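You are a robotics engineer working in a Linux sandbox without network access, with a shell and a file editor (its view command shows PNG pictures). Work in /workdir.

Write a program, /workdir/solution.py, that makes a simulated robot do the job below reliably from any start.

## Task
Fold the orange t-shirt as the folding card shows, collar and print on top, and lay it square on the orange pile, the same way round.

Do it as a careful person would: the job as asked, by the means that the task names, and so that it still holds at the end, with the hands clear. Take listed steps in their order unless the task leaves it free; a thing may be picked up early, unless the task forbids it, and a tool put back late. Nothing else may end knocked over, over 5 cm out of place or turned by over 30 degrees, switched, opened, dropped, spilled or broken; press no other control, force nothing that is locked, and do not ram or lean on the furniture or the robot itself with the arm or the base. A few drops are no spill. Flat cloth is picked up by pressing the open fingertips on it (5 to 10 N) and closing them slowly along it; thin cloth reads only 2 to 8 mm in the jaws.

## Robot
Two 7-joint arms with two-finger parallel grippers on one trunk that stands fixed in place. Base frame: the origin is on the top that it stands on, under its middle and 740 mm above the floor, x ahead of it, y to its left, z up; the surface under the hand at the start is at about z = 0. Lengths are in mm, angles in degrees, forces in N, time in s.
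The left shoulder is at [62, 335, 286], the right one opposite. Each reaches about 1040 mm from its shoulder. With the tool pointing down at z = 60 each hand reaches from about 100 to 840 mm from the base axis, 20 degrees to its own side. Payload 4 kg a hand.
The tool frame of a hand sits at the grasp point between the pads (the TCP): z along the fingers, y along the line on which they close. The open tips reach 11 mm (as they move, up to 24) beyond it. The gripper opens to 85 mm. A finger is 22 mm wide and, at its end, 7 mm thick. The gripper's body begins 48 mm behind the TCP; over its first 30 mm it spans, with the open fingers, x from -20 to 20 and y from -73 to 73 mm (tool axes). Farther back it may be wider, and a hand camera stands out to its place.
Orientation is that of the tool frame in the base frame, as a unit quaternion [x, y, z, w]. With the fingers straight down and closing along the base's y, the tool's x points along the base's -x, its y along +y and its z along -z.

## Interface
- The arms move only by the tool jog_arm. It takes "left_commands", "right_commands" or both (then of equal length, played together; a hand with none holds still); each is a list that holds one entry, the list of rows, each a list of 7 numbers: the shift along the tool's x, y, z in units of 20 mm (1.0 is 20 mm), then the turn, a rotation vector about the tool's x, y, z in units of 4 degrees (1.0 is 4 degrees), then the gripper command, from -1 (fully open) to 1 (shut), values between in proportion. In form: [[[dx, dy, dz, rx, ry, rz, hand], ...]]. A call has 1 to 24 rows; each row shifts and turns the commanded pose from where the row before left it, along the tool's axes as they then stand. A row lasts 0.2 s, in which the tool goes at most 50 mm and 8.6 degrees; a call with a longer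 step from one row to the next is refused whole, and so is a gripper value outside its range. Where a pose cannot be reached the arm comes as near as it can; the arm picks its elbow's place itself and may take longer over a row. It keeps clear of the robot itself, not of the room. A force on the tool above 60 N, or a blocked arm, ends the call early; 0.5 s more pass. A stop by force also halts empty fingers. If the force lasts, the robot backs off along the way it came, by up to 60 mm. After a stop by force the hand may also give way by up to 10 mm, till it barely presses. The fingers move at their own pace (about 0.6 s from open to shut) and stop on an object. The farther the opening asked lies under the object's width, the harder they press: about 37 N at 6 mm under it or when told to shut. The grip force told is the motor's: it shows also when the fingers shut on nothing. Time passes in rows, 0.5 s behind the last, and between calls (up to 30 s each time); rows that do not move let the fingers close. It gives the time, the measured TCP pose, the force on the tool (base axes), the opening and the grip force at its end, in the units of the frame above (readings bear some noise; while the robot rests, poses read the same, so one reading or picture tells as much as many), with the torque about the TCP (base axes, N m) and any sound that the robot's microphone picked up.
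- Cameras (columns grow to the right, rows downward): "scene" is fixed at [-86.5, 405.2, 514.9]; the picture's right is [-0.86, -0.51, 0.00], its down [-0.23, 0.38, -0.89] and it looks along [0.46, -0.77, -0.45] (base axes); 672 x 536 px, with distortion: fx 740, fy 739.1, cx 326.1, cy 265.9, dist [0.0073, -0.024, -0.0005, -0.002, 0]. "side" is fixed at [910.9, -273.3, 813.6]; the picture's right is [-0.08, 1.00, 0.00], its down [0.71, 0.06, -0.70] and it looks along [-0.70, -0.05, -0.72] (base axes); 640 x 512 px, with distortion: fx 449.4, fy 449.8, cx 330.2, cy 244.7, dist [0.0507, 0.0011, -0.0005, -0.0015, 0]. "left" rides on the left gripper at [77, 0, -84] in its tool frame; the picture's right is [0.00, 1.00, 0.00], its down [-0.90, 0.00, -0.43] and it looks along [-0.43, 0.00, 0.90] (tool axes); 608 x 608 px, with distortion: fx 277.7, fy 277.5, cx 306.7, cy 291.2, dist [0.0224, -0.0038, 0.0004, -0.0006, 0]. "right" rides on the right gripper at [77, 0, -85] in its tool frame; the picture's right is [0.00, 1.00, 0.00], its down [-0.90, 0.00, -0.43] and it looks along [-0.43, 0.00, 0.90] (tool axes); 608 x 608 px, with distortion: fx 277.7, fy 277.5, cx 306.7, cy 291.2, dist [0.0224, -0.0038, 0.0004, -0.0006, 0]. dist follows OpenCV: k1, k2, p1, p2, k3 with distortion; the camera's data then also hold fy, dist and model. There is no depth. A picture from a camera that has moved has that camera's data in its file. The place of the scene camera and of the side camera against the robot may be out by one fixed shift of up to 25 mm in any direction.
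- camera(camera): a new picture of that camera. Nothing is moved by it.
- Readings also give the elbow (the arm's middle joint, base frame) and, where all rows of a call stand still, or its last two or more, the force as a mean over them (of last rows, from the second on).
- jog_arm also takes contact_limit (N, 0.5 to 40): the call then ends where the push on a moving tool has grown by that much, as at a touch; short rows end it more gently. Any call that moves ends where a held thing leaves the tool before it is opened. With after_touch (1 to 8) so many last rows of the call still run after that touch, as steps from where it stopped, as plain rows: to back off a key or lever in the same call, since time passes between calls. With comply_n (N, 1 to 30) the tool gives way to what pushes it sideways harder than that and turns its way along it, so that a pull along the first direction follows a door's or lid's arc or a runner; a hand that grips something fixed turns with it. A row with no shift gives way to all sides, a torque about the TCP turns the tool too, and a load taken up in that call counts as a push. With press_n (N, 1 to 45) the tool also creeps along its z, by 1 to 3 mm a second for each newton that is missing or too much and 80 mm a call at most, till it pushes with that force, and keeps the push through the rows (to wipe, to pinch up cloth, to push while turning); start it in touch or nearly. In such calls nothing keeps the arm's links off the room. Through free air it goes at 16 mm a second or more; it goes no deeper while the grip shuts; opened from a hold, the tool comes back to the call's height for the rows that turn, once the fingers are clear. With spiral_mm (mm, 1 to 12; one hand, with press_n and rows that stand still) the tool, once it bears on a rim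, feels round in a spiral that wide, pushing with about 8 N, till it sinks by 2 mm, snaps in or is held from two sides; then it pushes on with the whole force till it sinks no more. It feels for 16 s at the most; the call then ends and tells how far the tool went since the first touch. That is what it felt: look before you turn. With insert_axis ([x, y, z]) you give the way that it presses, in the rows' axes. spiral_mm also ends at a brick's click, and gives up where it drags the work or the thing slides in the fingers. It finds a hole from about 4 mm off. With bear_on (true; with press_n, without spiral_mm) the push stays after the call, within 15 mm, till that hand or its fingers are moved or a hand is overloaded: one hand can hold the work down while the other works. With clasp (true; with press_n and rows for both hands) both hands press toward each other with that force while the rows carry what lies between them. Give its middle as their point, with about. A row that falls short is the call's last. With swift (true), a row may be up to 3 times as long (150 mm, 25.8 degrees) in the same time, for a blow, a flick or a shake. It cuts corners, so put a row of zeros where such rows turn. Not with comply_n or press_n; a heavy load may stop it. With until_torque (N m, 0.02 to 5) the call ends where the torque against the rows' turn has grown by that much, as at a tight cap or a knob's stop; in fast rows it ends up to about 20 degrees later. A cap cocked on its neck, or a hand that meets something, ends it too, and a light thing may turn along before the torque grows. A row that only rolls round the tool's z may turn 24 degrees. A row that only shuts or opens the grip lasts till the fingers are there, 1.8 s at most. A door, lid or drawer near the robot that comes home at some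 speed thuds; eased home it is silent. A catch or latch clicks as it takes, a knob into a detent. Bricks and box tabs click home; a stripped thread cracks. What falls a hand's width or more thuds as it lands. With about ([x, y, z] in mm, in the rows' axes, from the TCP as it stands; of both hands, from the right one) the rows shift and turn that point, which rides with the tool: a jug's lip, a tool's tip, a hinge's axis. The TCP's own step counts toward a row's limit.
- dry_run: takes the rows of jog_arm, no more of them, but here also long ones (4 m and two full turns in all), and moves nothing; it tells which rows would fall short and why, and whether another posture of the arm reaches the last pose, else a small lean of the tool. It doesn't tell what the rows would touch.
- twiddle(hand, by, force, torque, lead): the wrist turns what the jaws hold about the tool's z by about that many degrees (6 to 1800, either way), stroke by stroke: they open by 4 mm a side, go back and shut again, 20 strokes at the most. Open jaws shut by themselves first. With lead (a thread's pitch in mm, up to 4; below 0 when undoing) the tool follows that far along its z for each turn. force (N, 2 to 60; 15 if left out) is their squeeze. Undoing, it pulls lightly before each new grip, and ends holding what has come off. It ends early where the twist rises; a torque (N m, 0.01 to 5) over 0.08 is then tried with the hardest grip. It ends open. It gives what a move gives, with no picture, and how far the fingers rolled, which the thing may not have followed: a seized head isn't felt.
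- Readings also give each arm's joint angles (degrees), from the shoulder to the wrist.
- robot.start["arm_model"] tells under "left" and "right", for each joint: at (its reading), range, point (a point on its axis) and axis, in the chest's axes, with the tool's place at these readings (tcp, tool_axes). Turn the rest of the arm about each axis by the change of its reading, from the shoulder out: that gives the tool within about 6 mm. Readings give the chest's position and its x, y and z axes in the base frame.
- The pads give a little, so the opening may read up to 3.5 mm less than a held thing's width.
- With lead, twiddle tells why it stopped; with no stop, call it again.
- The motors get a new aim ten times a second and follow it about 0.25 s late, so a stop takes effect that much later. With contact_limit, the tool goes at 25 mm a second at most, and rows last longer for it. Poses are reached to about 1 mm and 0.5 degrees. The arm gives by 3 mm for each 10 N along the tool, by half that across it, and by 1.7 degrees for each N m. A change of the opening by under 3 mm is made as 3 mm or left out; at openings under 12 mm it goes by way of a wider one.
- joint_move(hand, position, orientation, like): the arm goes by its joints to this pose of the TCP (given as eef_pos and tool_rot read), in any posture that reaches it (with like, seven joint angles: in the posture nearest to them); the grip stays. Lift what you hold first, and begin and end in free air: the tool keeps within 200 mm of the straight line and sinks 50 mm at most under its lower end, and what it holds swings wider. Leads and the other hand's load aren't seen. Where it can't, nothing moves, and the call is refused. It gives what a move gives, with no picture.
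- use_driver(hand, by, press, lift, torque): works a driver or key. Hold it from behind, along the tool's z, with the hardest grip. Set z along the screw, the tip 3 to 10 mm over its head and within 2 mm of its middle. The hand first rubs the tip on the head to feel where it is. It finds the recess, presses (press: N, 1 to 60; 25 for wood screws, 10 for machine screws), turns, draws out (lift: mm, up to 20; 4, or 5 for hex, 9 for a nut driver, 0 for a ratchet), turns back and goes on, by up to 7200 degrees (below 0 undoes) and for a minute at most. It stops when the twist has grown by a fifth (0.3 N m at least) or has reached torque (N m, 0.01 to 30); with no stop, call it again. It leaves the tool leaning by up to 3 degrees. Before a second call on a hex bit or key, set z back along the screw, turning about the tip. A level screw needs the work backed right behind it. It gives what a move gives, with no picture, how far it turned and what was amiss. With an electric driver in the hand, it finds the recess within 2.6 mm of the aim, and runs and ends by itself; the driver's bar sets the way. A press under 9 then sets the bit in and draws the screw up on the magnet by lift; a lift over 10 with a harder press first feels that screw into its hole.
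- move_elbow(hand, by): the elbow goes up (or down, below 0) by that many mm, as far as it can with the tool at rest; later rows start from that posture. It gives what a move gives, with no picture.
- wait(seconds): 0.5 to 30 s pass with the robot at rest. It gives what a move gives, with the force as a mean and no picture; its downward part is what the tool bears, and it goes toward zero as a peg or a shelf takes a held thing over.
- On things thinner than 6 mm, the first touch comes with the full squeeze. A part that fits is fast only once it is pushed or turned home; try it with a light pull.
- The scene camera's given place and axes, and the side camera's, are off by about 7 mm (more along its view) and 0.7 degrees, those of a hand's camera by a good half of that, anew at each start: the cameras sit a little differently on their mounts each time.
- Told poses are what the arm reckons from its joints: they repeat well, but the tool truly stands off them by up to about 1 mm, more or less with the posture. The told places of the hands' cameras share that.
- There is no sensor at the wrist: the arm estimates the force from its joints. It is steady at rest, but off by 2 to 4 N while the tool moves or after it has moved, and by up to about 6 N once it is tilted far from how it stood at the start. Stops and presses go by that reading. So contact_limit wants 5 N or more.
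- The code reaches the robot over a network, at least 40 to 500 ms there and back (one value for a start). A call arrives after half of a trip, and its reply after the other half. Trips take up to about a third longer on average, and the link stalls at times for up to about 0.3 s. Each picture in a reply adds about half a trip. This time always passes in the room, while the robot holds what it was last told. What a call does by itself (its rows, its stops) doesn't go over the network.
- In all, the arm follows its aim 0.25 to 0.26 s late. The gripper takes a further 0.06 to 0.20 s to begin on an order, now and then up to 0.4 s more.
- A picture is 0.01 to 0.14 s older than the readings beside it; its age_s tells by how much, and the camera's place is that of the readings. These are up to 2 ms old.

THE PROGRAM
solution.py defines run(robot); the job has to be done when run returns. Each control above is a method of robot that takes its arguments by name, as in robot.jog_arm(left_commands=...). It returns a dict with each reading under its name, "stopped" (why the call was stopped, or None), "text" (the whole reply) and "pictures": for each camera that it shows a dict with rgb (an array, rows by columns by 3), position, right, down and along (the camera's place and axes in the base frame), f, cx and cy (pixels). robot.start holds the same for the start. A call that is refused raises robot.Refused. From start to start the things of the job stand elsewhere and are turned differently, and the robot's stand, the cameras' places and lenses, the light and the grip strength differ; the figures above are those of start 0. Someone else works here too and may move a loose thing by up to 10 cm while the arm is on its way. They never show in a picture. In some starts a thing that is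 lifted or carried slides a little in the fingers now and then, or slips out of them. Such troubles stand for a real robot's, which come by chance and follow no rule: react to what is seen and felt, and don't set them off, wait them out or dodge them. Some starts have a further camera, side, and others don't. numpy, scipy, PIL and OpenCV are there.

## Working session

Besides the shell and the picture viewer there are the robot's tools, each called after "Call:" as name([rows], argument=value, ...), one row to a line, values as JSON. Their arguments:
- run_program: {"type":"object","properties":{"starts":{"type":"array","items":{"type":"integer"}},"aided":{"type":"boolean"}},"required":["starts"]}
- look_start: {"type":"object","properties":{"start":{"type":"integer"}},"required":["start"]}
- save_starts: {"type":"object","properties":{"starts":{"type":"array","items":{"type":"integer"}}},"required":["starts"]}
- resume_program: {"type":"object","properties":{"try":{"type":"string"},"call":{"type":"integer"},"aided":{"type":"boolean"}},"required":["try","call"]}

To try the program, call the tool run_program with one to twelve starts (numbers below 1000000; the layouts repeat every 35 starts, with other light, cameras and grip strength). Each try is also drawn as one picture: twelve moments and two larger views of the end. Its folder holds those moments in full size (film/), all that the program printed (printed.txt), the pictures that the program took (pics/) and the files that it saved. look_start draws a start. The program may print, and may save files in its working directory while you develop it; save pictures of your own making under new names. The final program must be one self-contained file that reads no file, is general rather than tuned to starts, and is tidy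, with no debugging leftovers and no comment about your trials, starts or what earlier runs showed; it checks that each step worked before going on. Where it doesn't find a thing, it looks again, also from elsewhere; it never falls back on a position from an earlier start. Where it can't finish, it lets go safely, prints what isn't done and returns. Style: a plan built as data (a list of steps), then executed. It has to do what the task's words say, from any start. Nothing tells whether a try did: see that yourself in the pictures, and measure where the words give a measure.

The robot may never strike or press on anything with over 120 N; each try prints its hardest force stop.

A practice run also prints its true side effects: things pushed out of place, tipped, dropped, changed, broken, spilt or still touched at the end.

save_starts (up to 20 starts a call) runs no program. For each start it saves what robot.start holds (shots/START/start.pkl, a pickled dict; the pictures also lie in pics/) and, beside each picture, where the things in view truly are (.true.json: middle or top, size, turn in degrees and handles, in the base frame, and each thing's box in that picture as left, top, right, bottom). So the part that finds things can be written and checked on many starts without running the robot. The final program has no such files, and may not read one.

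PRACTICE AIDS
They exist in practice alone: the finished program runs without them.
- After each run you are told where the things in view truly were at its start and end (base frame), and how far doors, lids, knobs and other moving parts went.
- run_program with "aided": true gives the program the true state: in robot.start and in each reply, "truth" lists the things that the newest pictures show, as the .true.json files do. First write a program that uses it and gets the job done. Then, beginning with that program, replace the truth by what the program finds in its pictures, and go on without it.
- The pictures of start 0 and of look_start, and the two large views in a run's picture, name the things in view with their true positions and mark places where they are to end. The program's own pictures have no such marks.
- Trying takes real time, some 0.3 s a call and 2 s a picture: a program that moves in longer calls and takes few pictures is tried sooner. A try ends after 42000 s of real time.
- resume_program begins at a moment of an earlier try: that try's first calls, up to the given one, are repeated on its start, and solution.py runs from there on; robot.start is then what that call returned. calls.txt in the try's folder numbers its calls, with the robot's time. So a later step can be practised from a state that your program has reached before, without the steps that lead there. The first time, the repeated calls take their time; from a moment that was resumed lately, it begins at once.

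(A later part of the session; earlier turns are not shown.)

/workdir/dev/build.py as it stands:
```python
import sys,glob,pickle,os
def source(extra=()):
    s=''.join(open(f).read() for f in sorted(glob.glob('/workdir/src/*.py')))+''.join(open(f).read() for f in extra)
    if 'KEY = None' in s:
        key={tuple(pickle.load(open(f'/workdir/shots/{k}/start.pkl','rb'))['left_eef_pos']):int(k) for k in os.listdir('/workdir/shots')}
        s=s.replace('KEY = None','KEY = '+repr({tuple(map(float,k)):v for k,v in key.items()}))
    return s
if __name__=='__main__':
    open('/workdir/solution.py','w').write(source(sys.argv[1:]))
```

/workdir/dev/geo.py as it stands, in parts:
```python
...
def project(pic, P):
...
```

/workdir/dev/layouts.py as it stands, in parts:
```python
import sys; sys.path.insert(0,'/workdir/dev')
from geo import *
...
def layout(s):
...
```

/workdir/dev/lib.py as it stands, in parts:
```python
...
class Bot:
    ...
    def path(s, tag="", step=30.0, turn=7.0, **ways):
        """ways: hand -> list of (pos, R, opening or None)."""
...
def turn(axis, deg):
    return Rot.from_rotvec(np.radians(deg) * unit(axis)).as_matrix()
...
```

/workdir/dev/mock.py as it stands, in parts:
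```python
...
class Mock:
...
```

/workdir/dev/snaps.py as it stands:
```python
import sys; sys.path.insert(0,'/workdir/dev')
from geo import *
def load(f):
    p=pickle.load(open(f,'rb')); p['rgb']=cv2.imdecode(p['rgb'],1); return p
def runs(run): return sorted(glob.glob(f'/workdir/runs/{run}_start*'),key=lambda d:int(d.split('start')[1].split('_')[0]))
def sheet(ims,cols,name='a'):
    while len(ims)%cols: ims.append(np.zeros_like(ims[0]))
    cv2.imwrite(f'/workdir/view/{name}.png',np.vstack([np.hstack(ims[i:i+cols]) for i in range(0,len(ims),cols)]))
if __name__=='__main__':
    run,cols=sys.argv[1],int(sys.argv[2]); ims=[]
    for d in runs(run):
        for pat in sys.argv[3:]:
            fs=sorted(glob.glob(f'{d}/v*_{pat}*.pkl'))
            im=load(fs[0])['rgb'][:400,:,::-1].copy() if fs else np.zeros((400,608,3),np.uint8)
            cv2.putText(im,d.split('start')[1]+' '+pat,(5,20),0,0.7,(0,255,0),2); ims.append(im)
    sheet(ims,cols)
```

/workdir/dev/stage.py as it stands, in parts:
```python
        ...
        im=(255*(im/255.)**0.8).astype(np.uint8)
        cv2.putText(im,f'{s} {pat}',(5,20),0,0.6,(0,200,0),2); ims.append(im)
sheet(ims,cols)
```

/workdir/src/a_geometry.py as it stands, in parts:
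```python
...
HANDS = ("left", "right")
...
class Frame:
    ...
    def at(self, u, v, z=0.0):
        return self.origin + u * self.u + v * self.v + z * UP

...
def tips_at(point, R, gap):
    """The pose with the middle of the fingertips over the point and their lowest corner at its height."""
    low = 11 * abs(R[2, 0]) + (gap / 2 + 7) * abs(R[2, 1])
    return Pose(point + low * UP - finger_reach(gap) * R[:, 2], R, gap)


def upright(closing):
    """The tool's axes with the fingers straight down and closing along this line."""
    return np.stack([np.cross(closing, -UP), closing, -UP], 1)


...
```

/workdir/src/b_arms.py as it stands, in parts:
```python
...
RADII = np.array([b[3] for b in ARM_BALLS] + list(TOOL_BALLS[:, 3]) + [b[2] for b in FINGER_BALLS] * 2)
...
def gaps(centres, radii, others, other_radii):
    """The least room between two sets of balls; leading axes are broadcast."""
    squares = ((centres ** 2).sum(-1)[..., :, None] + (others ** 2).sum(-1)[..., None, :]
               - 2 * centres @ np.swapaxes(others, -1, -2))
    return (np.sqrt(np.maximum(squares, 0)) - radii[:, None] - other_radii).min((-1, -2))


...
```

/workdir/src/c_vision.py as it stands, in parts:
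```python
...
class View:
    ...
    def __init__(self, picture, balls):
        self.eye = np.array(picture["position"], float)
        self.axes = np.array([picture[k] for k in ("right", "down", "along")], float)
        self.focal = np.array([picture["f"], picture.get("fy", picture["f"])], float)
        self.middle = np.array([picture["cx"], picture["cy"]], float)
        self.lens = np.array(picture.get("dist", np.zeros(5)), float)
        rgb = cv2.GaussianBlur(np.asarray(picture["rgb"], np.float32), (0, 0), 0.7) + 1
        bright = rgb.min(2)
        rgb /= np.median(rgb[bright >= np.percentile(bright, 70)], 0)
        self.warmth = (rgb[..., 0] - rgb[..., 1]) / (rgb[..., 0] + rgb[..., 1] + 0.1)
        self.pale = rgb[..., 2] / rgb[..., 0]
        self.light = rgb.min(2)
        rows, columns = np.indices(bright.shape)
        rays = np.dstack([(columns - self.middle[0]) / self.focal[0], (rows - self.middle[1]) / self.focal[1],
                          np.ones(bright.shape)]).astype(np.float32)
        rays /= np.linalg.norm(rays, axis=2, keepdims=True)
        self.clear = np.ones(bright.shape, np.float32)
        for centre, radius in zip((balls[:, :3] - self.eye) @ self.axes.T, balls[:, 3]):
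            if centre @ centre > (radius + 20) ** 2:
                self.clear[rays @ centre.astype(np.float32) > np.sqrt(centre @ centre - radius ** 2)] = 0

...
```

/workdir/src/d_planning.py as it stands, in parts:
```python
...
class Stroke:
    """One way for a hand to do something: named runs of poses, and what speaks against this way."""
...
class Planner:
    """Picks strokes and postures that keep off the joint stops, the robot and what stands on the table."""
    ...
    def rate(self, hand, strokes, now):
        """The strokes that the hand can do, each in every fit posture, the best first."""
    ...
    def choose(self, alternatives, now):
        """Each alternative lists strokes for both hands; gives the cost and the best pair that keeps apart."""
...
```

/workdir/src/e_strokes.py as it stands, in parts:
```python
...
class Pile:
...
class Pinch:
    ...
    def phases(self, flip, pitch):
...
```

View /workdir/view/b.png

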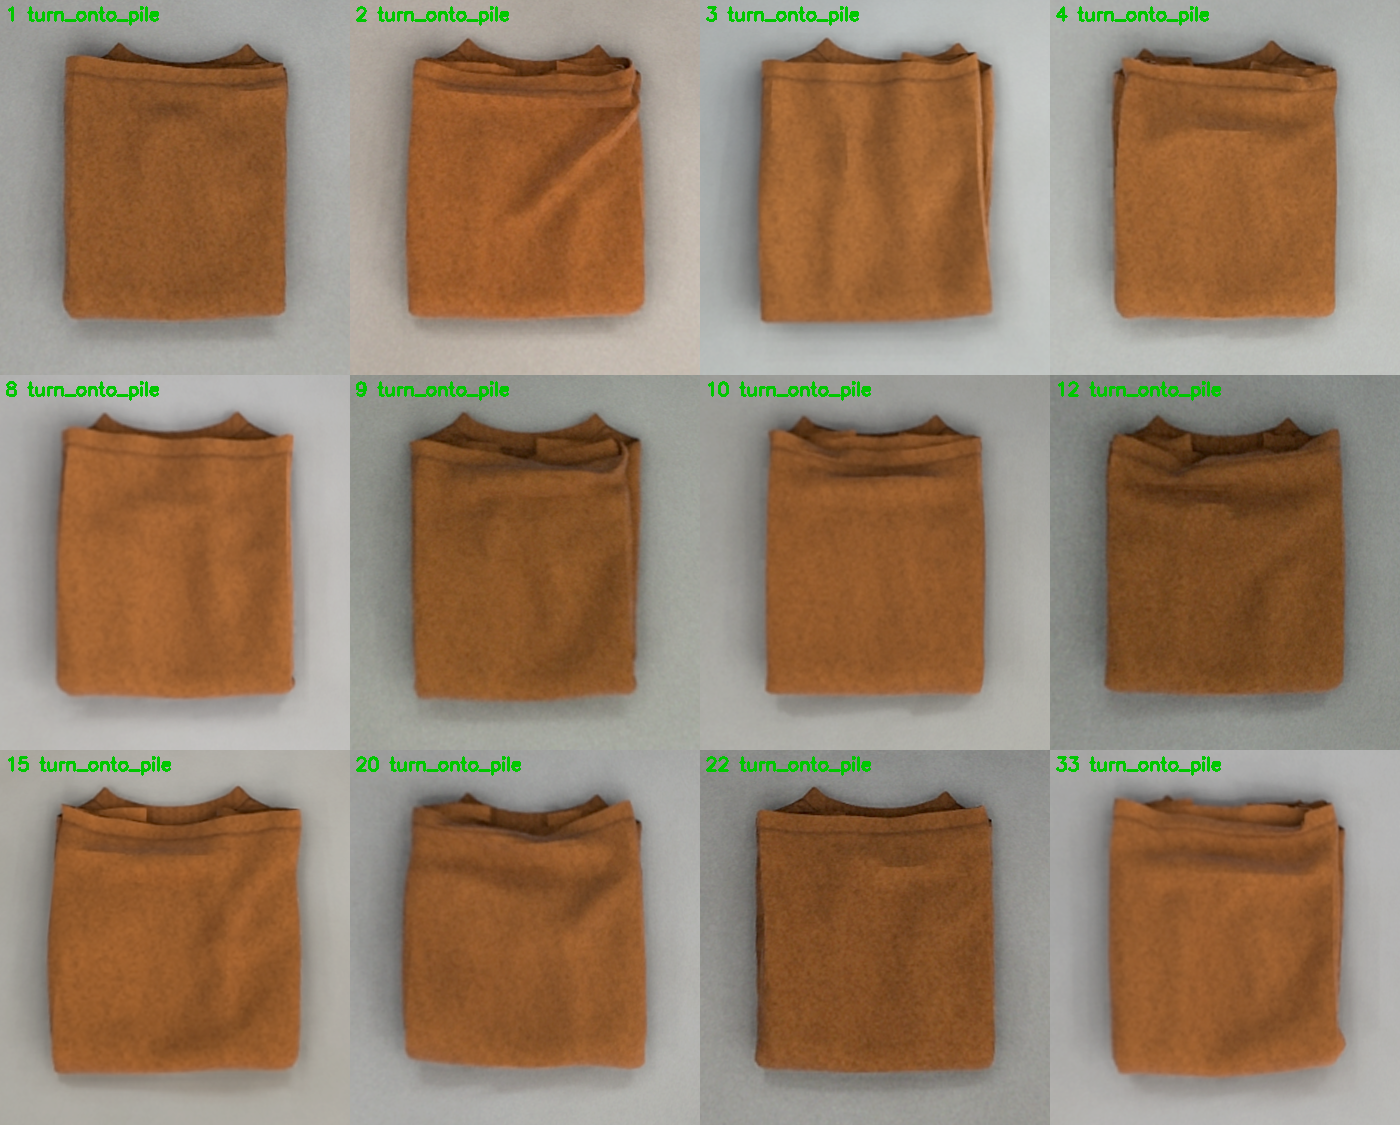

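View /workdir/view/c.png

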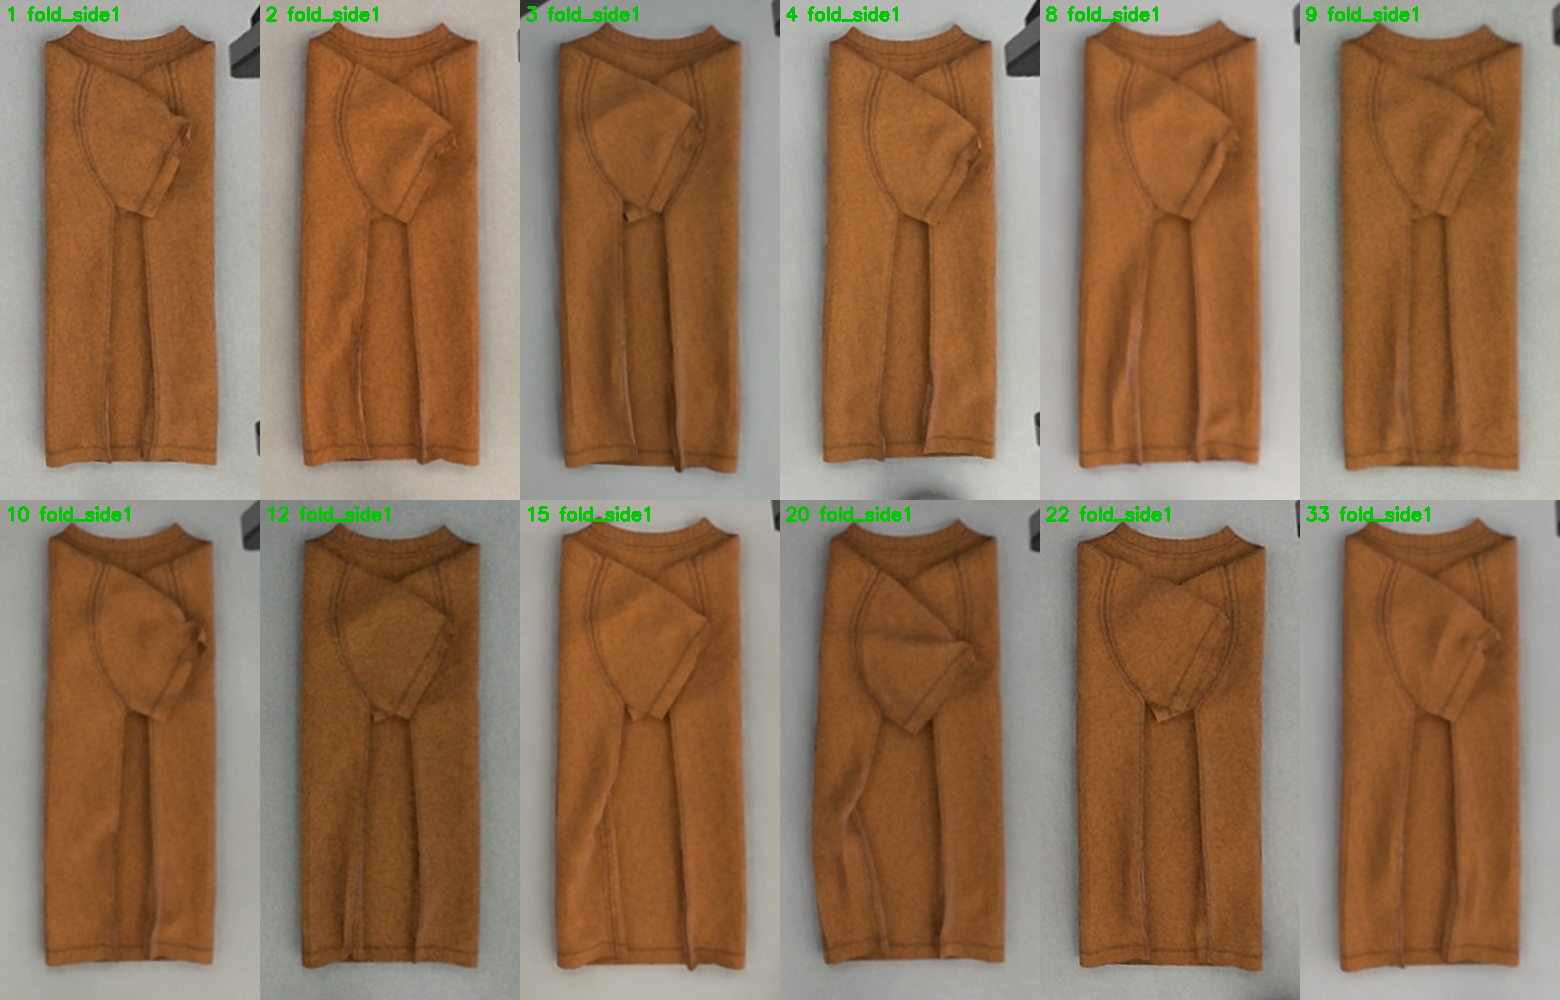

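```bash
cd /workdir && cat > dev/ext.py <<'E'
import sys; sys.path.insert(0,'/workdir/dev')
from layouts import *
from snaps import *
# usage: run cols starts|all size tag_cam[#k][@z] ... : outside-camera crops round the pile
run,cols,st,half=sys.argv[1],int(sys.argv[2]),sys.argv[3],float(sys.argv[4]); ims=[]; N=330
for d in runs(run):
    s=int(d.split('start')[1].split('_')[0]); L=layout(s)
    if st!='all' and str(s) not in st.split(','): continue
    for pat in sys.argv[5:]:
        pat,*z=pat.split('@'); pat,*k=pat.split('#'); fs=sorted(glob.glob(f'{d}/v*_{pat}.pkl')); im=np.zeros((N,N,3),np.uint8)
        if fs:
            p=load(fs[int(k[0]) if k else -1]); c=L['pile'][0]+[0,0,float(z[0]) if z else 150]
            if p.get('tool') is not None: im=cv2.resize(p['rgb'][...,::-1],(N,N),interpolation=cv2.INTER_AREA)
            else:
                if p.get('focus') is not None: c=p['focus']
                x,y=project(p,c); r=half*p['f']/np.linalg.norm(c-p['position']); k_=N/(2*r)
                im=cv2.warpAffine(p['rgb'][...,::-1],np.array([[k_,0,N/2-k_*x],[0,k_,N/2-k_*y]]),(N,N),flags=cv2.INTER_CUBIC)
        im=(255*(im/255.)**0.8).astype(np.uint8); cv2.putText(im,f'{s} {pat}',(5,20),0,0.6,(0,200,0),2); ims.append(im)
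sheet(ims,cols)
E
python3 dev/ext.py 012 5 3,8,9,10,15,22 160 across_scene across_side lay_scene lay_side lay_right; grep -h -A8 "pinch" runs/012_start22/log.txt | tail -14 | cut -c1-250; for s in 1 2 3 4 8 9 10 12 15 20 22 33; do echo $s $(grep "finish_phase<turn\|press<pinch" runs/012_start$s/log.txt | tail -5 | grep -o " o[0-9.]* "); done
```

```text
1
2
3
4
8
9
10
12
15
20
22
33
```

View /workdir/view/a.png

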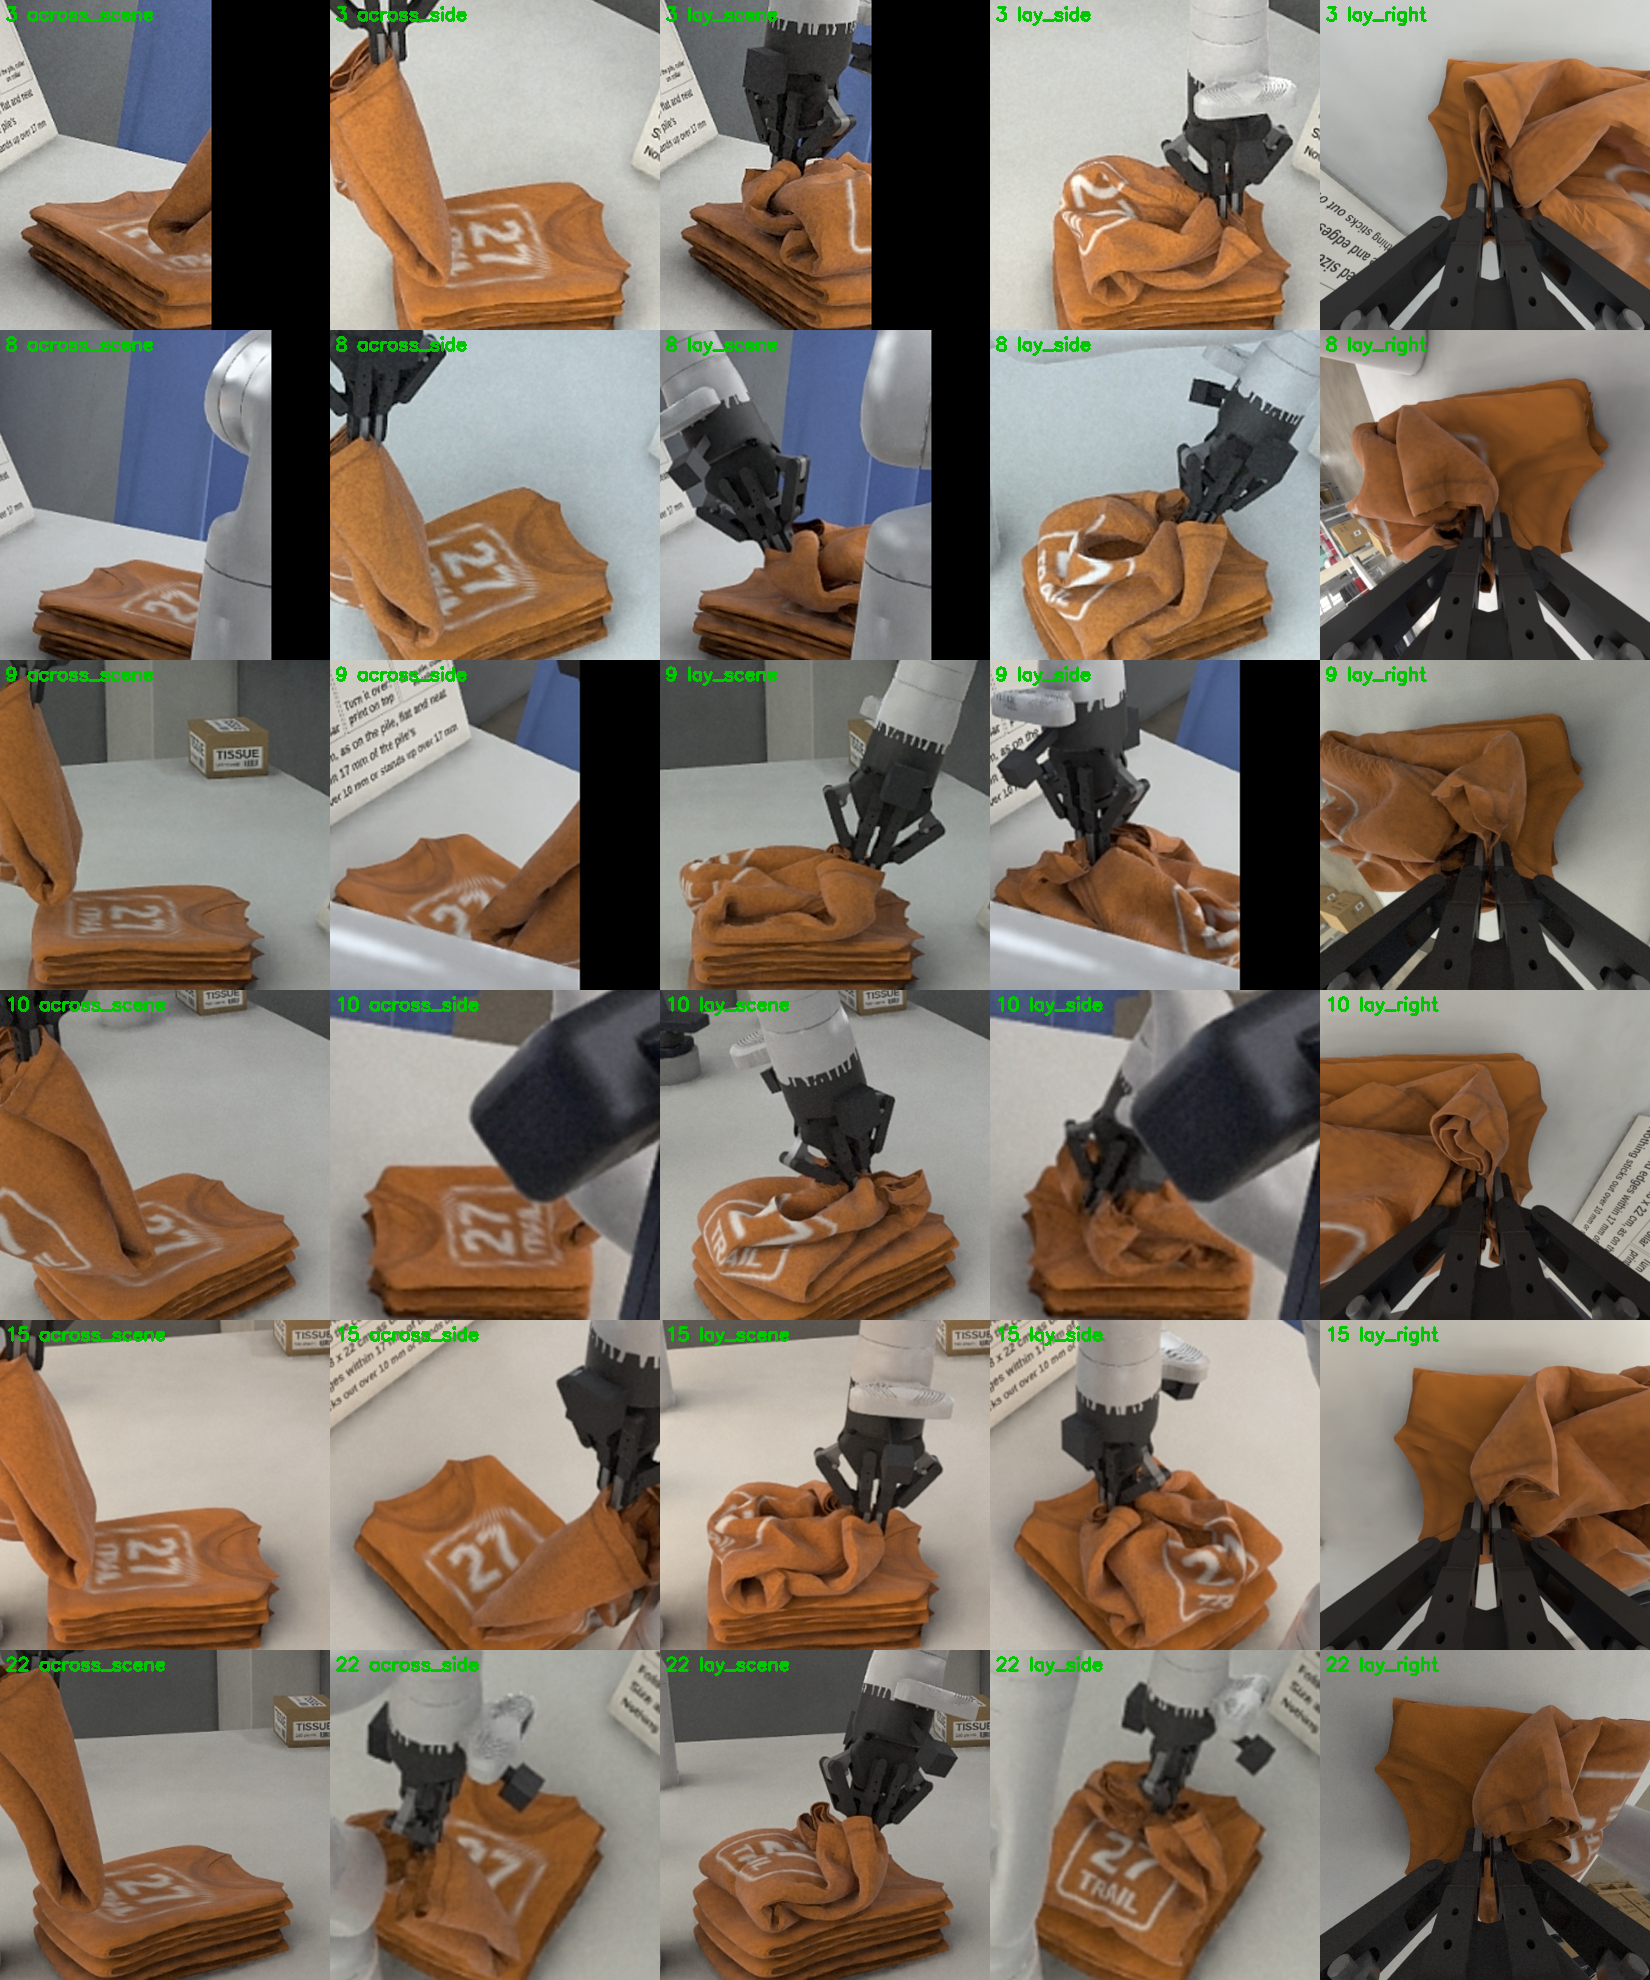

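```bash
cd /workdir && python3 - <<'E'
import cv2,glob,numpy as np
im=cv2.imread('runs/010_start9/film.png'); print(im.shape)
E
for s in 9 44 79 114 149 184 219 254 289 324 359 394; do head -1 runs/010_start$s/log.txt; done; grep -h choose runs/012*/log.txt | grep -o "pitch -\?[0-9]*" | sort | uniq -c; tail -32 runs/012_start22/log.txt | cut -c1-260
```

```text
(1000, 1280, 3)
0 (30, 6, 6) ('side', 45, 8, 8)
1 (30, 3, 3) ('side', 45, 8, 22)
2 (36, 5, 12) ('side', 35, 10, 22)
3 (26, 6, 15) ('side', 55, 8, 20)
4 (30, 6, 6) ('side', 45, 3, 3)
5 (30, 3, 3) ('side', 30, 14, 14)
6 (36, 5, 12) ('fold', 45, 8, 8)
7 (26, 6, 15) ('fold', 45, 8, 25)
8 (30, 6, 6) ('fold', 32, 10, 25)
9 (30, 3, 3) ('collar', 55, 5, 5)
10 (36, 5, 12) ('collar', 55, 5, 15)
11 (26, 6, 15) ('collar', 65, 4, 12)
      5 pitch -19
      1 pitch -29
     20 pitch -9
    468 pitch 0
      4 pitch 1
      1 pitch 10
      2 pitch 11
      2 pitch 12
      3 pitch 19
      2 pitch 2
      1 pitch 29
      2 pitch 3
      2 pitch 6
    160 pitch 7
      1 pitch 8
     20 pitch 9
[62] snap right turn_onto_pile
  choose 0.3 [('left', 'pitch 0', 'room 64'), ('right', 'pitch 7', 'room 255')] 0.1s
[63] joi take_up<get_ready (4s) t=198.8  | r [473.3   6.8 295.2] F[-0.6  1.9 -1.3] o85.3 g0.0 j[ 44  28   3  72   4  75 -45] dq 1
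[64] snap right turn_onto_pile
  choose 2.8 [('left', 'pitch 0', 'room 64'), ('right', 'pitch 0', 'room 10')] 0.2s
  choose 2.8 [('left', 'pitch 0', 'room 64'), ('right', 'pitch 0', 'room 10')] 0.2s
[65] joi take_up<get_ready (6s) t=206.0  | r [623.1  -2.  131.7] F[-0.4  0.8  0.4] o85.3 g0.0 j[ 34  60  16  40 -16  85  63] dq 2
[66] jog play<perform (16s) t=207.4  | r [622.3  -2.7  16.2] F[ 1.2 -0.4  1.3] o82.5 g0.7 j[ 33  67  14  48 -16  71  65] 
[67] jog play<press (132s) t=210.0  | r [ 5.957e+02 -1.000e-01  2.630e+01] F[ 3.7 -0.1  8.2] o6.0 g14.8 j[ 31  70  11  38 -18  85  65] 
[68] jog play<finish_phase (124s) t=212.2  | r [472.    5.7 268.7] F[ 0.7  1.  -2.7] o4.3 g32.3 j[48 32 16 70 -9 79 54] 
[69] jog play<finish_phase (298s) t=218.1  | r [ 164.7 -360.4  276.2] F[ 1.4  0.9 -1. ] o4.3 g32.6 j[ 39 -24  26 129  11  83 -88] 
[70] snap right across
[71] snap scene across
[72] snap side across
[73] jog play<finish_phase (182s) t=222.1  | r [ 303.9 -307.6   98.8] F[ 2.  -0.2  1.1] o4.3 g32.4 j[ 21  27  16 124  -3  50 -73] 
[74] snap right lay
[75] snap scene lay
[76] snap side lay
[77] jog play<finish_phase (81s) t=225.1  | r [ 378.9 -280.2  220.4] F[ 1.   0.2 -1.3] o28.4 g0.0 j[ 24  22  17 100  -2  78 -76] 
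  TRUTH turn the shirt over onto the pile {'centre': [242.0, -328.0, 83.0], 'corners': [[316.0, -368.0, 91.0], [272.0, -224.0, 77.0], [147.0, -273.0, 74.0], [196.0, -437.0, 91.0]], 'top_z': 137.0, 'own_corners': [[266.0, -291.0, 101.0], [287.0, -319.0, 92.0], 
  EST turn the shirt over onto the pile (array([539.1,   2.2,   0. ]), np.float64(-3.3)) 223.8636663617906 {1: np.float64(92.55306710052903), -1: np.float64(-92.55306710052903)} Pile(frame=Frame(origin=array([ 262.27542364, -324.46402149,    0.        ]), yaw=
  choose 0.2 [('left', 'pitch 0', 'room 64'), ('right', 'pitch 7', 'room 79')] 0.1s
[78] joi take_up<get_ready (8s) t=227.8  | r [ 238.8 -262.5  359.7] F[ 1.6  0.3 -1.4] o28.4 g0.1 j[  32  -16    0  111    7   87 -101] dq 3
[79] jog play<perform (1s) t=229.2  | r [ 239.1 -262.9  359.2] F[ 1.4  0.4 -1.1] o84.8 g0.2 j[  32  -16    0  111    7   87 -101] 
[80] snap right end
  TRUTH end {'centre': [249.0, -328.0, 79.0], 'corners': [[373.0, -376.0, 89.0], [330.0, -208.0, 73.0], [146.0, -274.0, 74.0], [194.0, -438.0, 87.0]], 'top_z': 125.0, 'own_corners': [[343.0, -256.0, 76.0], [348.0, -335.0, 87.0], [264.0, -273.0, 71.0], [275.0, 
  EST end (array([539.1,   2.2,   0. ]), np.float64(-3.3)) 223.8636663617906 {1: np.float64(92.55306710052903), -1: np.float64(-92.55306710052903)} Pile(frame=Frame(origin=array([ 262.27542364, -324.46402149,    0.        ]), yaw=np.float64(20.82613240426032))
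[81] jog play<perform (1s) t=230.8  | r [ 360.8 -216.6  358.3] F[ 0.6  1.4 -0.5] o84.8 g0.1 j[ 29   2   2  96   7  84 -97] 
[82] snap right endpan
[83] snap scene endpan
[84] snap side endpan
wall 2061.250042438507
```

View /workdir/runs/010_start9/film.png

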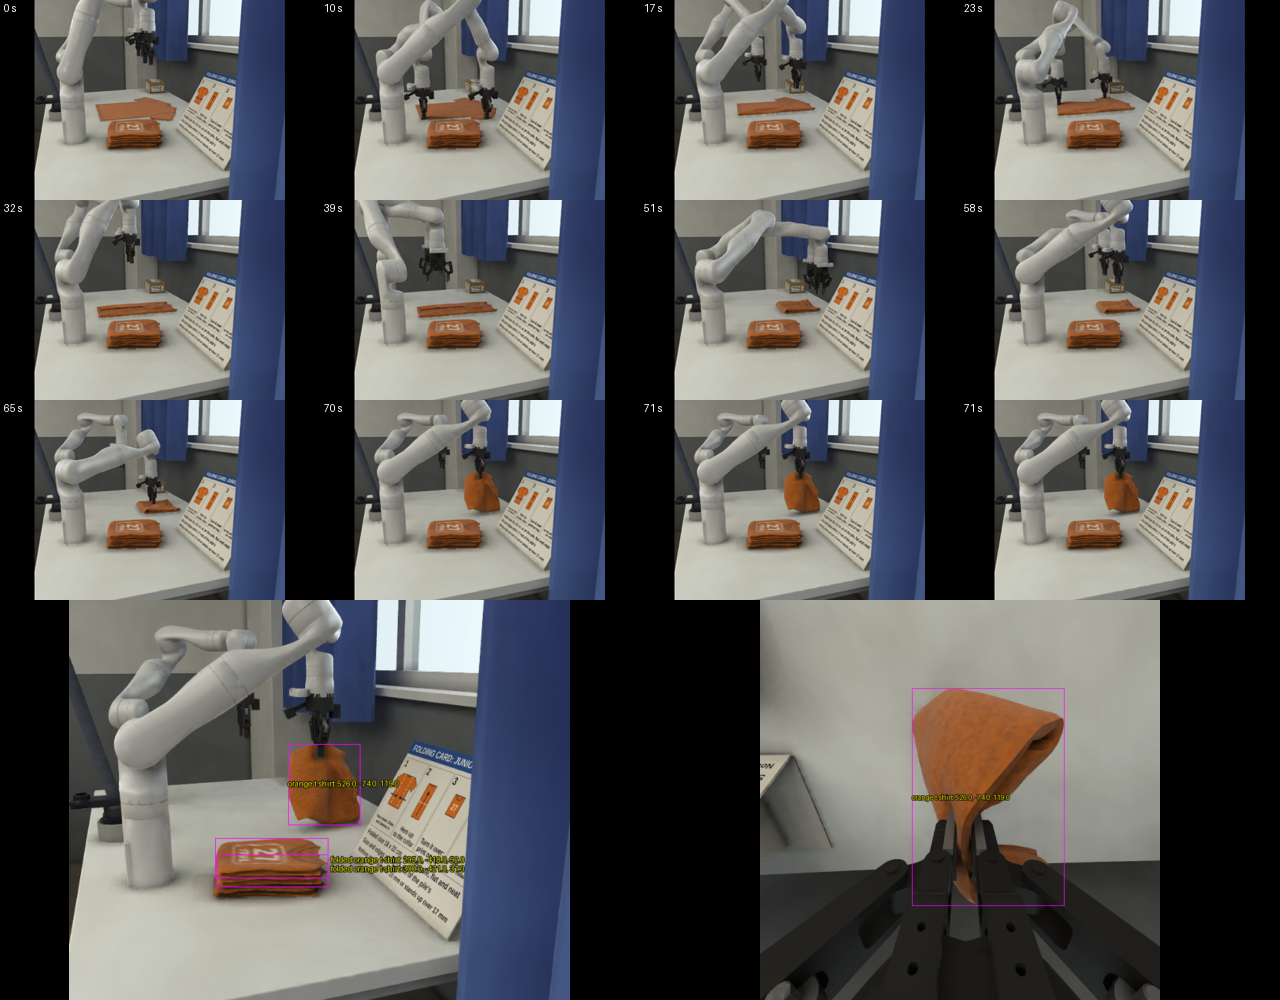

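```bash
cd /workdir && python3 - <<'E'
import cv2,glob,numpy as np
ims=[]
for s in (9,44,79,114,149,184,219,254,289,324,359,394):
    im=cv2.imread(f'runs/010_start{s}/film.png'); a=cv2.resize(im[700:860,240:400],(300,300),interpolation=cv2.INTER_CUBIC); b=cv2.resize(im[620:960,790:1130],(300,300))
    o=np.hstack([a,b]); cv2.putText(o,open(f'runs/010_start{s}/log.txt').readline().split(') ')[1].strip(),(5,290),0,0.6,(0,255,0),2); ims.append(o)
cv2.imwrite('view/a.png',np.vstack([np.hstack(ims[i:i+3]) for i in range(0,12,3)]))
E
```

```text
(no output)
```

View /workdir/view/a.png

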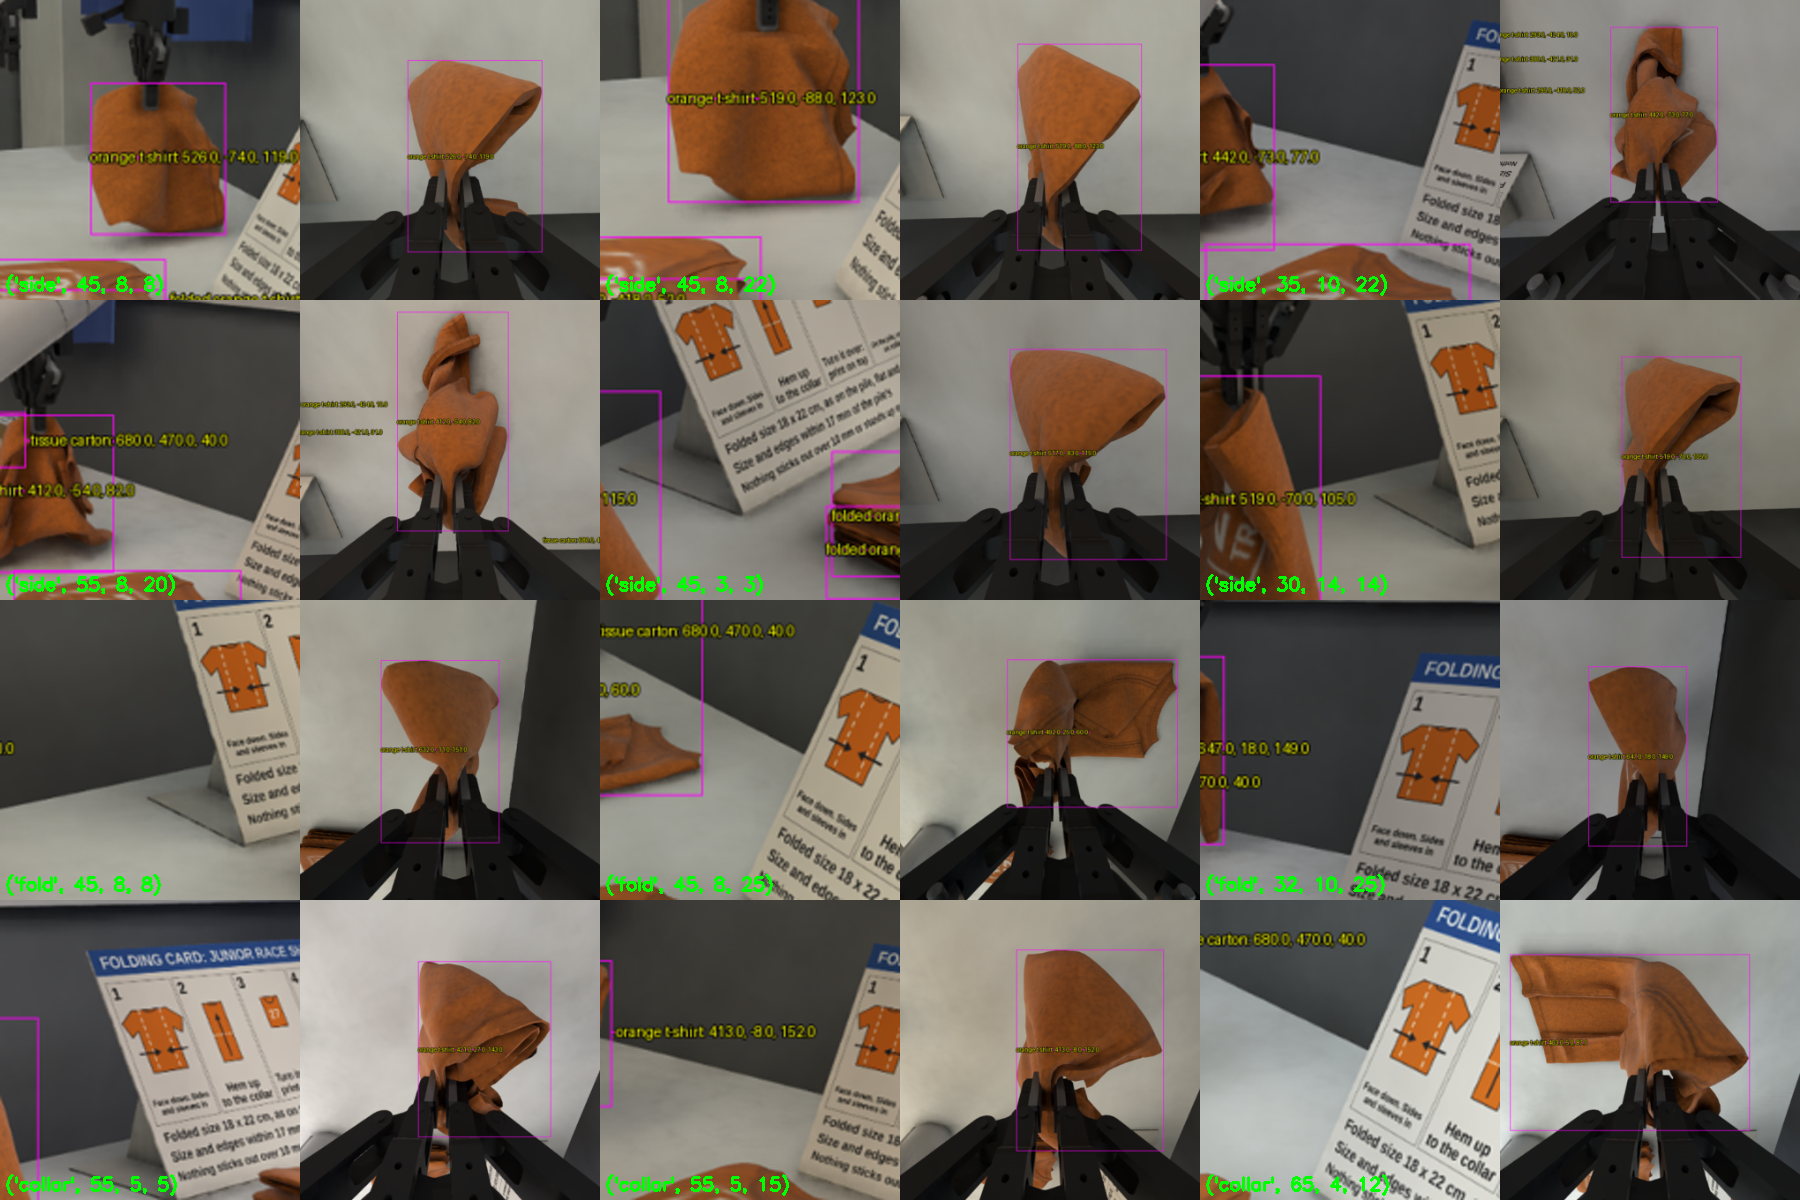

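```bash
cd /workdir && cat > dev/t_two.py <<'E'
import sys; sys.path.insert(0,'dev')
from mock import *
G={}; exec(build.source(),G); globals().update({k:v for k,v in G.items() if k[0]!='_'})
def planner(s):
    r=Mock(s,G); P=Planner(r.start); P.pile=Pile(r.P,np.array([219.,180]),62.)
    room=P.room; P.room=lambda h,b,floor=None: np.minimum(room(h,b,floor),gaps(b,RADII,r.card[::3],np.zeros(len(r.card[::3]))))
    return r,P
def lay2(pile,sign,flip,pitch,lean0,lean,length=224,bite=60):
    frame,hang=pile.frame,length-bite; v=sign*65
    axes=lambda lean: turn(frame.v,lean)@turn(frame.u,-pitch)@upright(-flip*frame.u)
    foot,end=-length/2,-length/2+hang-6
    poses=[tips_at(frame.at(foot+5,v,pile.top+hang+30),axes(lean0),0.)]
    for a in np.linspace(0,np.pi/2,5)[1:]:
        n=(np.sin(a)**1.4+np.cos(a)**1.4)**(1/1.4)
        poses.append(tips_at(frame.at(foot+(end-foot)*np.sin(a)/n,v,pile.top+12+(hang-12)*np.cos(a)/n),axes(np.interp(a,[0,np.pi/2],[lean0,lean])),0.))
    poses+=[tips_at(frame.at(end+w,v,pile.top+z),axes(lean),28.) for w,z in((30,12),(65,12),(70,80))]
    s=Stroke((pitch/35)**2+((lean-20)/35)**2+((lean0-10)/50)**2,dict(lay=poses)); s.phases['x']=[]; NAME[id(poses)]=(flip,pitch,lean0,lean); return s
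NAME={}
if __name__=='__main__':
  for s in map(int,sys.argv[1:]):
    r,P=planner(s); t0=time.time(); now={h:r.q[h] for h in HANDS}
    L=[lay2(P.pile,1,f,p,l,l) for f in(1,-1) for p in(0,20,35,50,65,78) for l in(-35,-15,5,25,45)]
    R=[lay2(P.pile,-1,f,p,l0,l) for f in(1,-1) for p in(20,0,-20,-40) for l0,l in((-15,-15),(5,5),(25,25),(45,25))]
    c,ch=P.choose([dict(left=L,right=R)],now)
    print(s,r.P.origin[:2],r.P.yaw,'%.1f'%c,ch and [(NAME[id(x.phases['lay'])],int(P.room(h,x.balls).min())) for h,x in ch.items()],ch and int(gaps(ch['left'].balls,RADII,ch['right'].balls,RADII).min()),'' if ch else (len(P.rate('left',L,now['left'])),len(P.rate('right',R,now['right']))),flush=True)
E
export OMP_NUM_THREADS=1 OPENBLAS_NUM_THREADS=1; (python3 dev/t_two.py $(seq 0 17) > /tmp/m1.txt 2>&1 &  python3 dev/t_two.py $(seq 18 34) > /tmp/m2.txt 2>&1; wait); cat /tmp/m1.txt /tmp/m2.txt
```

```text
0 [ 244. -477.] -2.0 4.2 [((1, 50, 45, 45), 16), ((-1, 0, 25, 25), 58)] 51 
1 [ 357. -449.] -28.0 4.4 [((1, 20, -35, -35), 56), ((-1, 0, 25, 25), 67)] 55 
2 [ 160. -528.] -7.0 inf None None (0, 216)
3 [ 528. -450.] 17.0 3.1 [((1, 50, 5, 5), 65), ((-1, 0, 5, 5), 80)] 45 
4 [ 396. -445.] 40.0 1.7 [((-1, 35, 25, 25), 57), ((1, 0, 25, 25), 67)] 14 
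5 [ 409. -448.] 64.0 2.0 [((-1, 20, 45, 45), 45), ((1, 0, 25, 25), 67)] 23 
6 [ 420. -413.] 29.0 1.6 [((1, 20, 25, 25), 66), ((1, 0, 25, 25), 67)] 11 
7 [ 532. -405.] 49.0 1.7 [((-1, 35, 25, 25), 60), ((-1, 0, 5, 5), 80)] 55 
8 [ 188. -517.] -7.0 inf None None (0, 218)
9 [ 295. -418.] -12.0 2.0 [((1, 35, 5, 5), 56), ((-1, 0, 25, 25), 57)] 24 
10 [ 479. -467.] 58.0 2.6 [((-1, 35, 45, 45), 41), ((-1, 0, 25, 25), 67)] 55 
11 [ 510. -352.] 70.0 1.6 [((-1, 35, 25, 25), 60), ((-1, 0, 25, 25), 51)] 45 
12 [ 292. -399.] 8.0 1.7 [((1, 35, 25, 25), 35), ((-1, 0, 25, 25), 67)] 13 
13 [ 272. -337.] -15.0 1.5 [((1, 20, 5, 5), 73), ((1, 0, 25, 25), 24)] 27 
14 [ 440. -351.] 36.0 1.0 [((-1, 20, 5, 5), 80), ((-1, 0, 25, 25), 67)] 34 
15 [ 267. -327.] -5.0 1.4 [((1, 20, 5, 5), 52), ((1, 0, 25, 25), 31)] 27 
16 [ 259. -509.] 16.0 2.0 [((1, 35, 25, 25), 18), ((-1, 0, 25, 25), 67)] 13 
17 [ 278. -424.] 7.0 1.8 [((1, 35, 25, 25), 22), ((-1, 0, 25, 25), 67)] 13 
18 [ 277. -466.] -26.0 4.0 [((1, 50, -15, -15), 57), ((-1, 0, 25, 25), 67)] 72 
19 [ 313. -332.] 33.0 0.9 [((-1, 20, 25, 25), 42), ((-1, 0, 25, 25), 67)] 25 
20 [ 519. -477.] 65.0 3.0 [((-1, 35, 45, 45), 41), ((-1, 0, 25, 25), 67)] 55 
21 [ 449. -402.] 73.0 1.8 [((-1, 20, 45, 45), 45), ((-1, 0, 25, 25), 67)] 35 
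22 [ 264. -324.] 20.0 2.4 [((1, 20, 45, 45), 16), ((-1, 0, 5, 5), 45)] 37 
23 [ 504. -470.] 61.0 2.6 [((-1, 35, 45, 45), 41), ((-1, 0, 25, 25), 67)] 55 
24 [ 301. -358.] -11.0 1.8 [((1, 35, 5, 5), 73), ((-1, 0, 25, 25), 66)] 24 
25 [ 470. -414.] 46.0 1.6 [((-1, 35, 25, 25), 60), ((-1, 0, 25, 25), 67)] 53 
26 [ 230. -480.] -5.0 5.8 [((1, 50, 45, 45), 9), ((1, 0, 25, 25), 67)] 30 
27 [ 450. -359.] 79.0 1.6 [((-1, 0, 45, 45), 45), ((-1, 0, 5, 5), 80)] 15 
28 [ 544. -382.] 26.0 1.9 [((1, 35, 5, 5), 53), ((-1, 0, 5, 5), 80)] 13 
29 [ 490. -461.] 51.0 2.7 [((-1, 50, 25, 25), 54), ((-1, 0, 25, 25), 67)] 27 
30 [ 515. -462.] 72.0 2.9 [((-1, 35, 45, 45), 41), ((-1, 0, 25, 25), 67)] 55 
31 [ 277. -407.] -9.0 1.9 [((1, 35, 5, 5), 36), ((-1, 0, 25, 25), 51)] 24 
32 [ 302. -382.] -3.0 1.5 [((1, 20, 5, 5), 47), ((1, 0, 25, 25), 67)] 27 
33 [ 272. -437.] -25.0 2.9 [((1, 35, -15, -15), 49), ((-1, 0, 25, 25), 67)] 38 
34 [ 533. -460.] 67.0 2.7 [((-1, 35, 45, 45), 41), ((-1, 0, 25, 25), 67)] 55 
```

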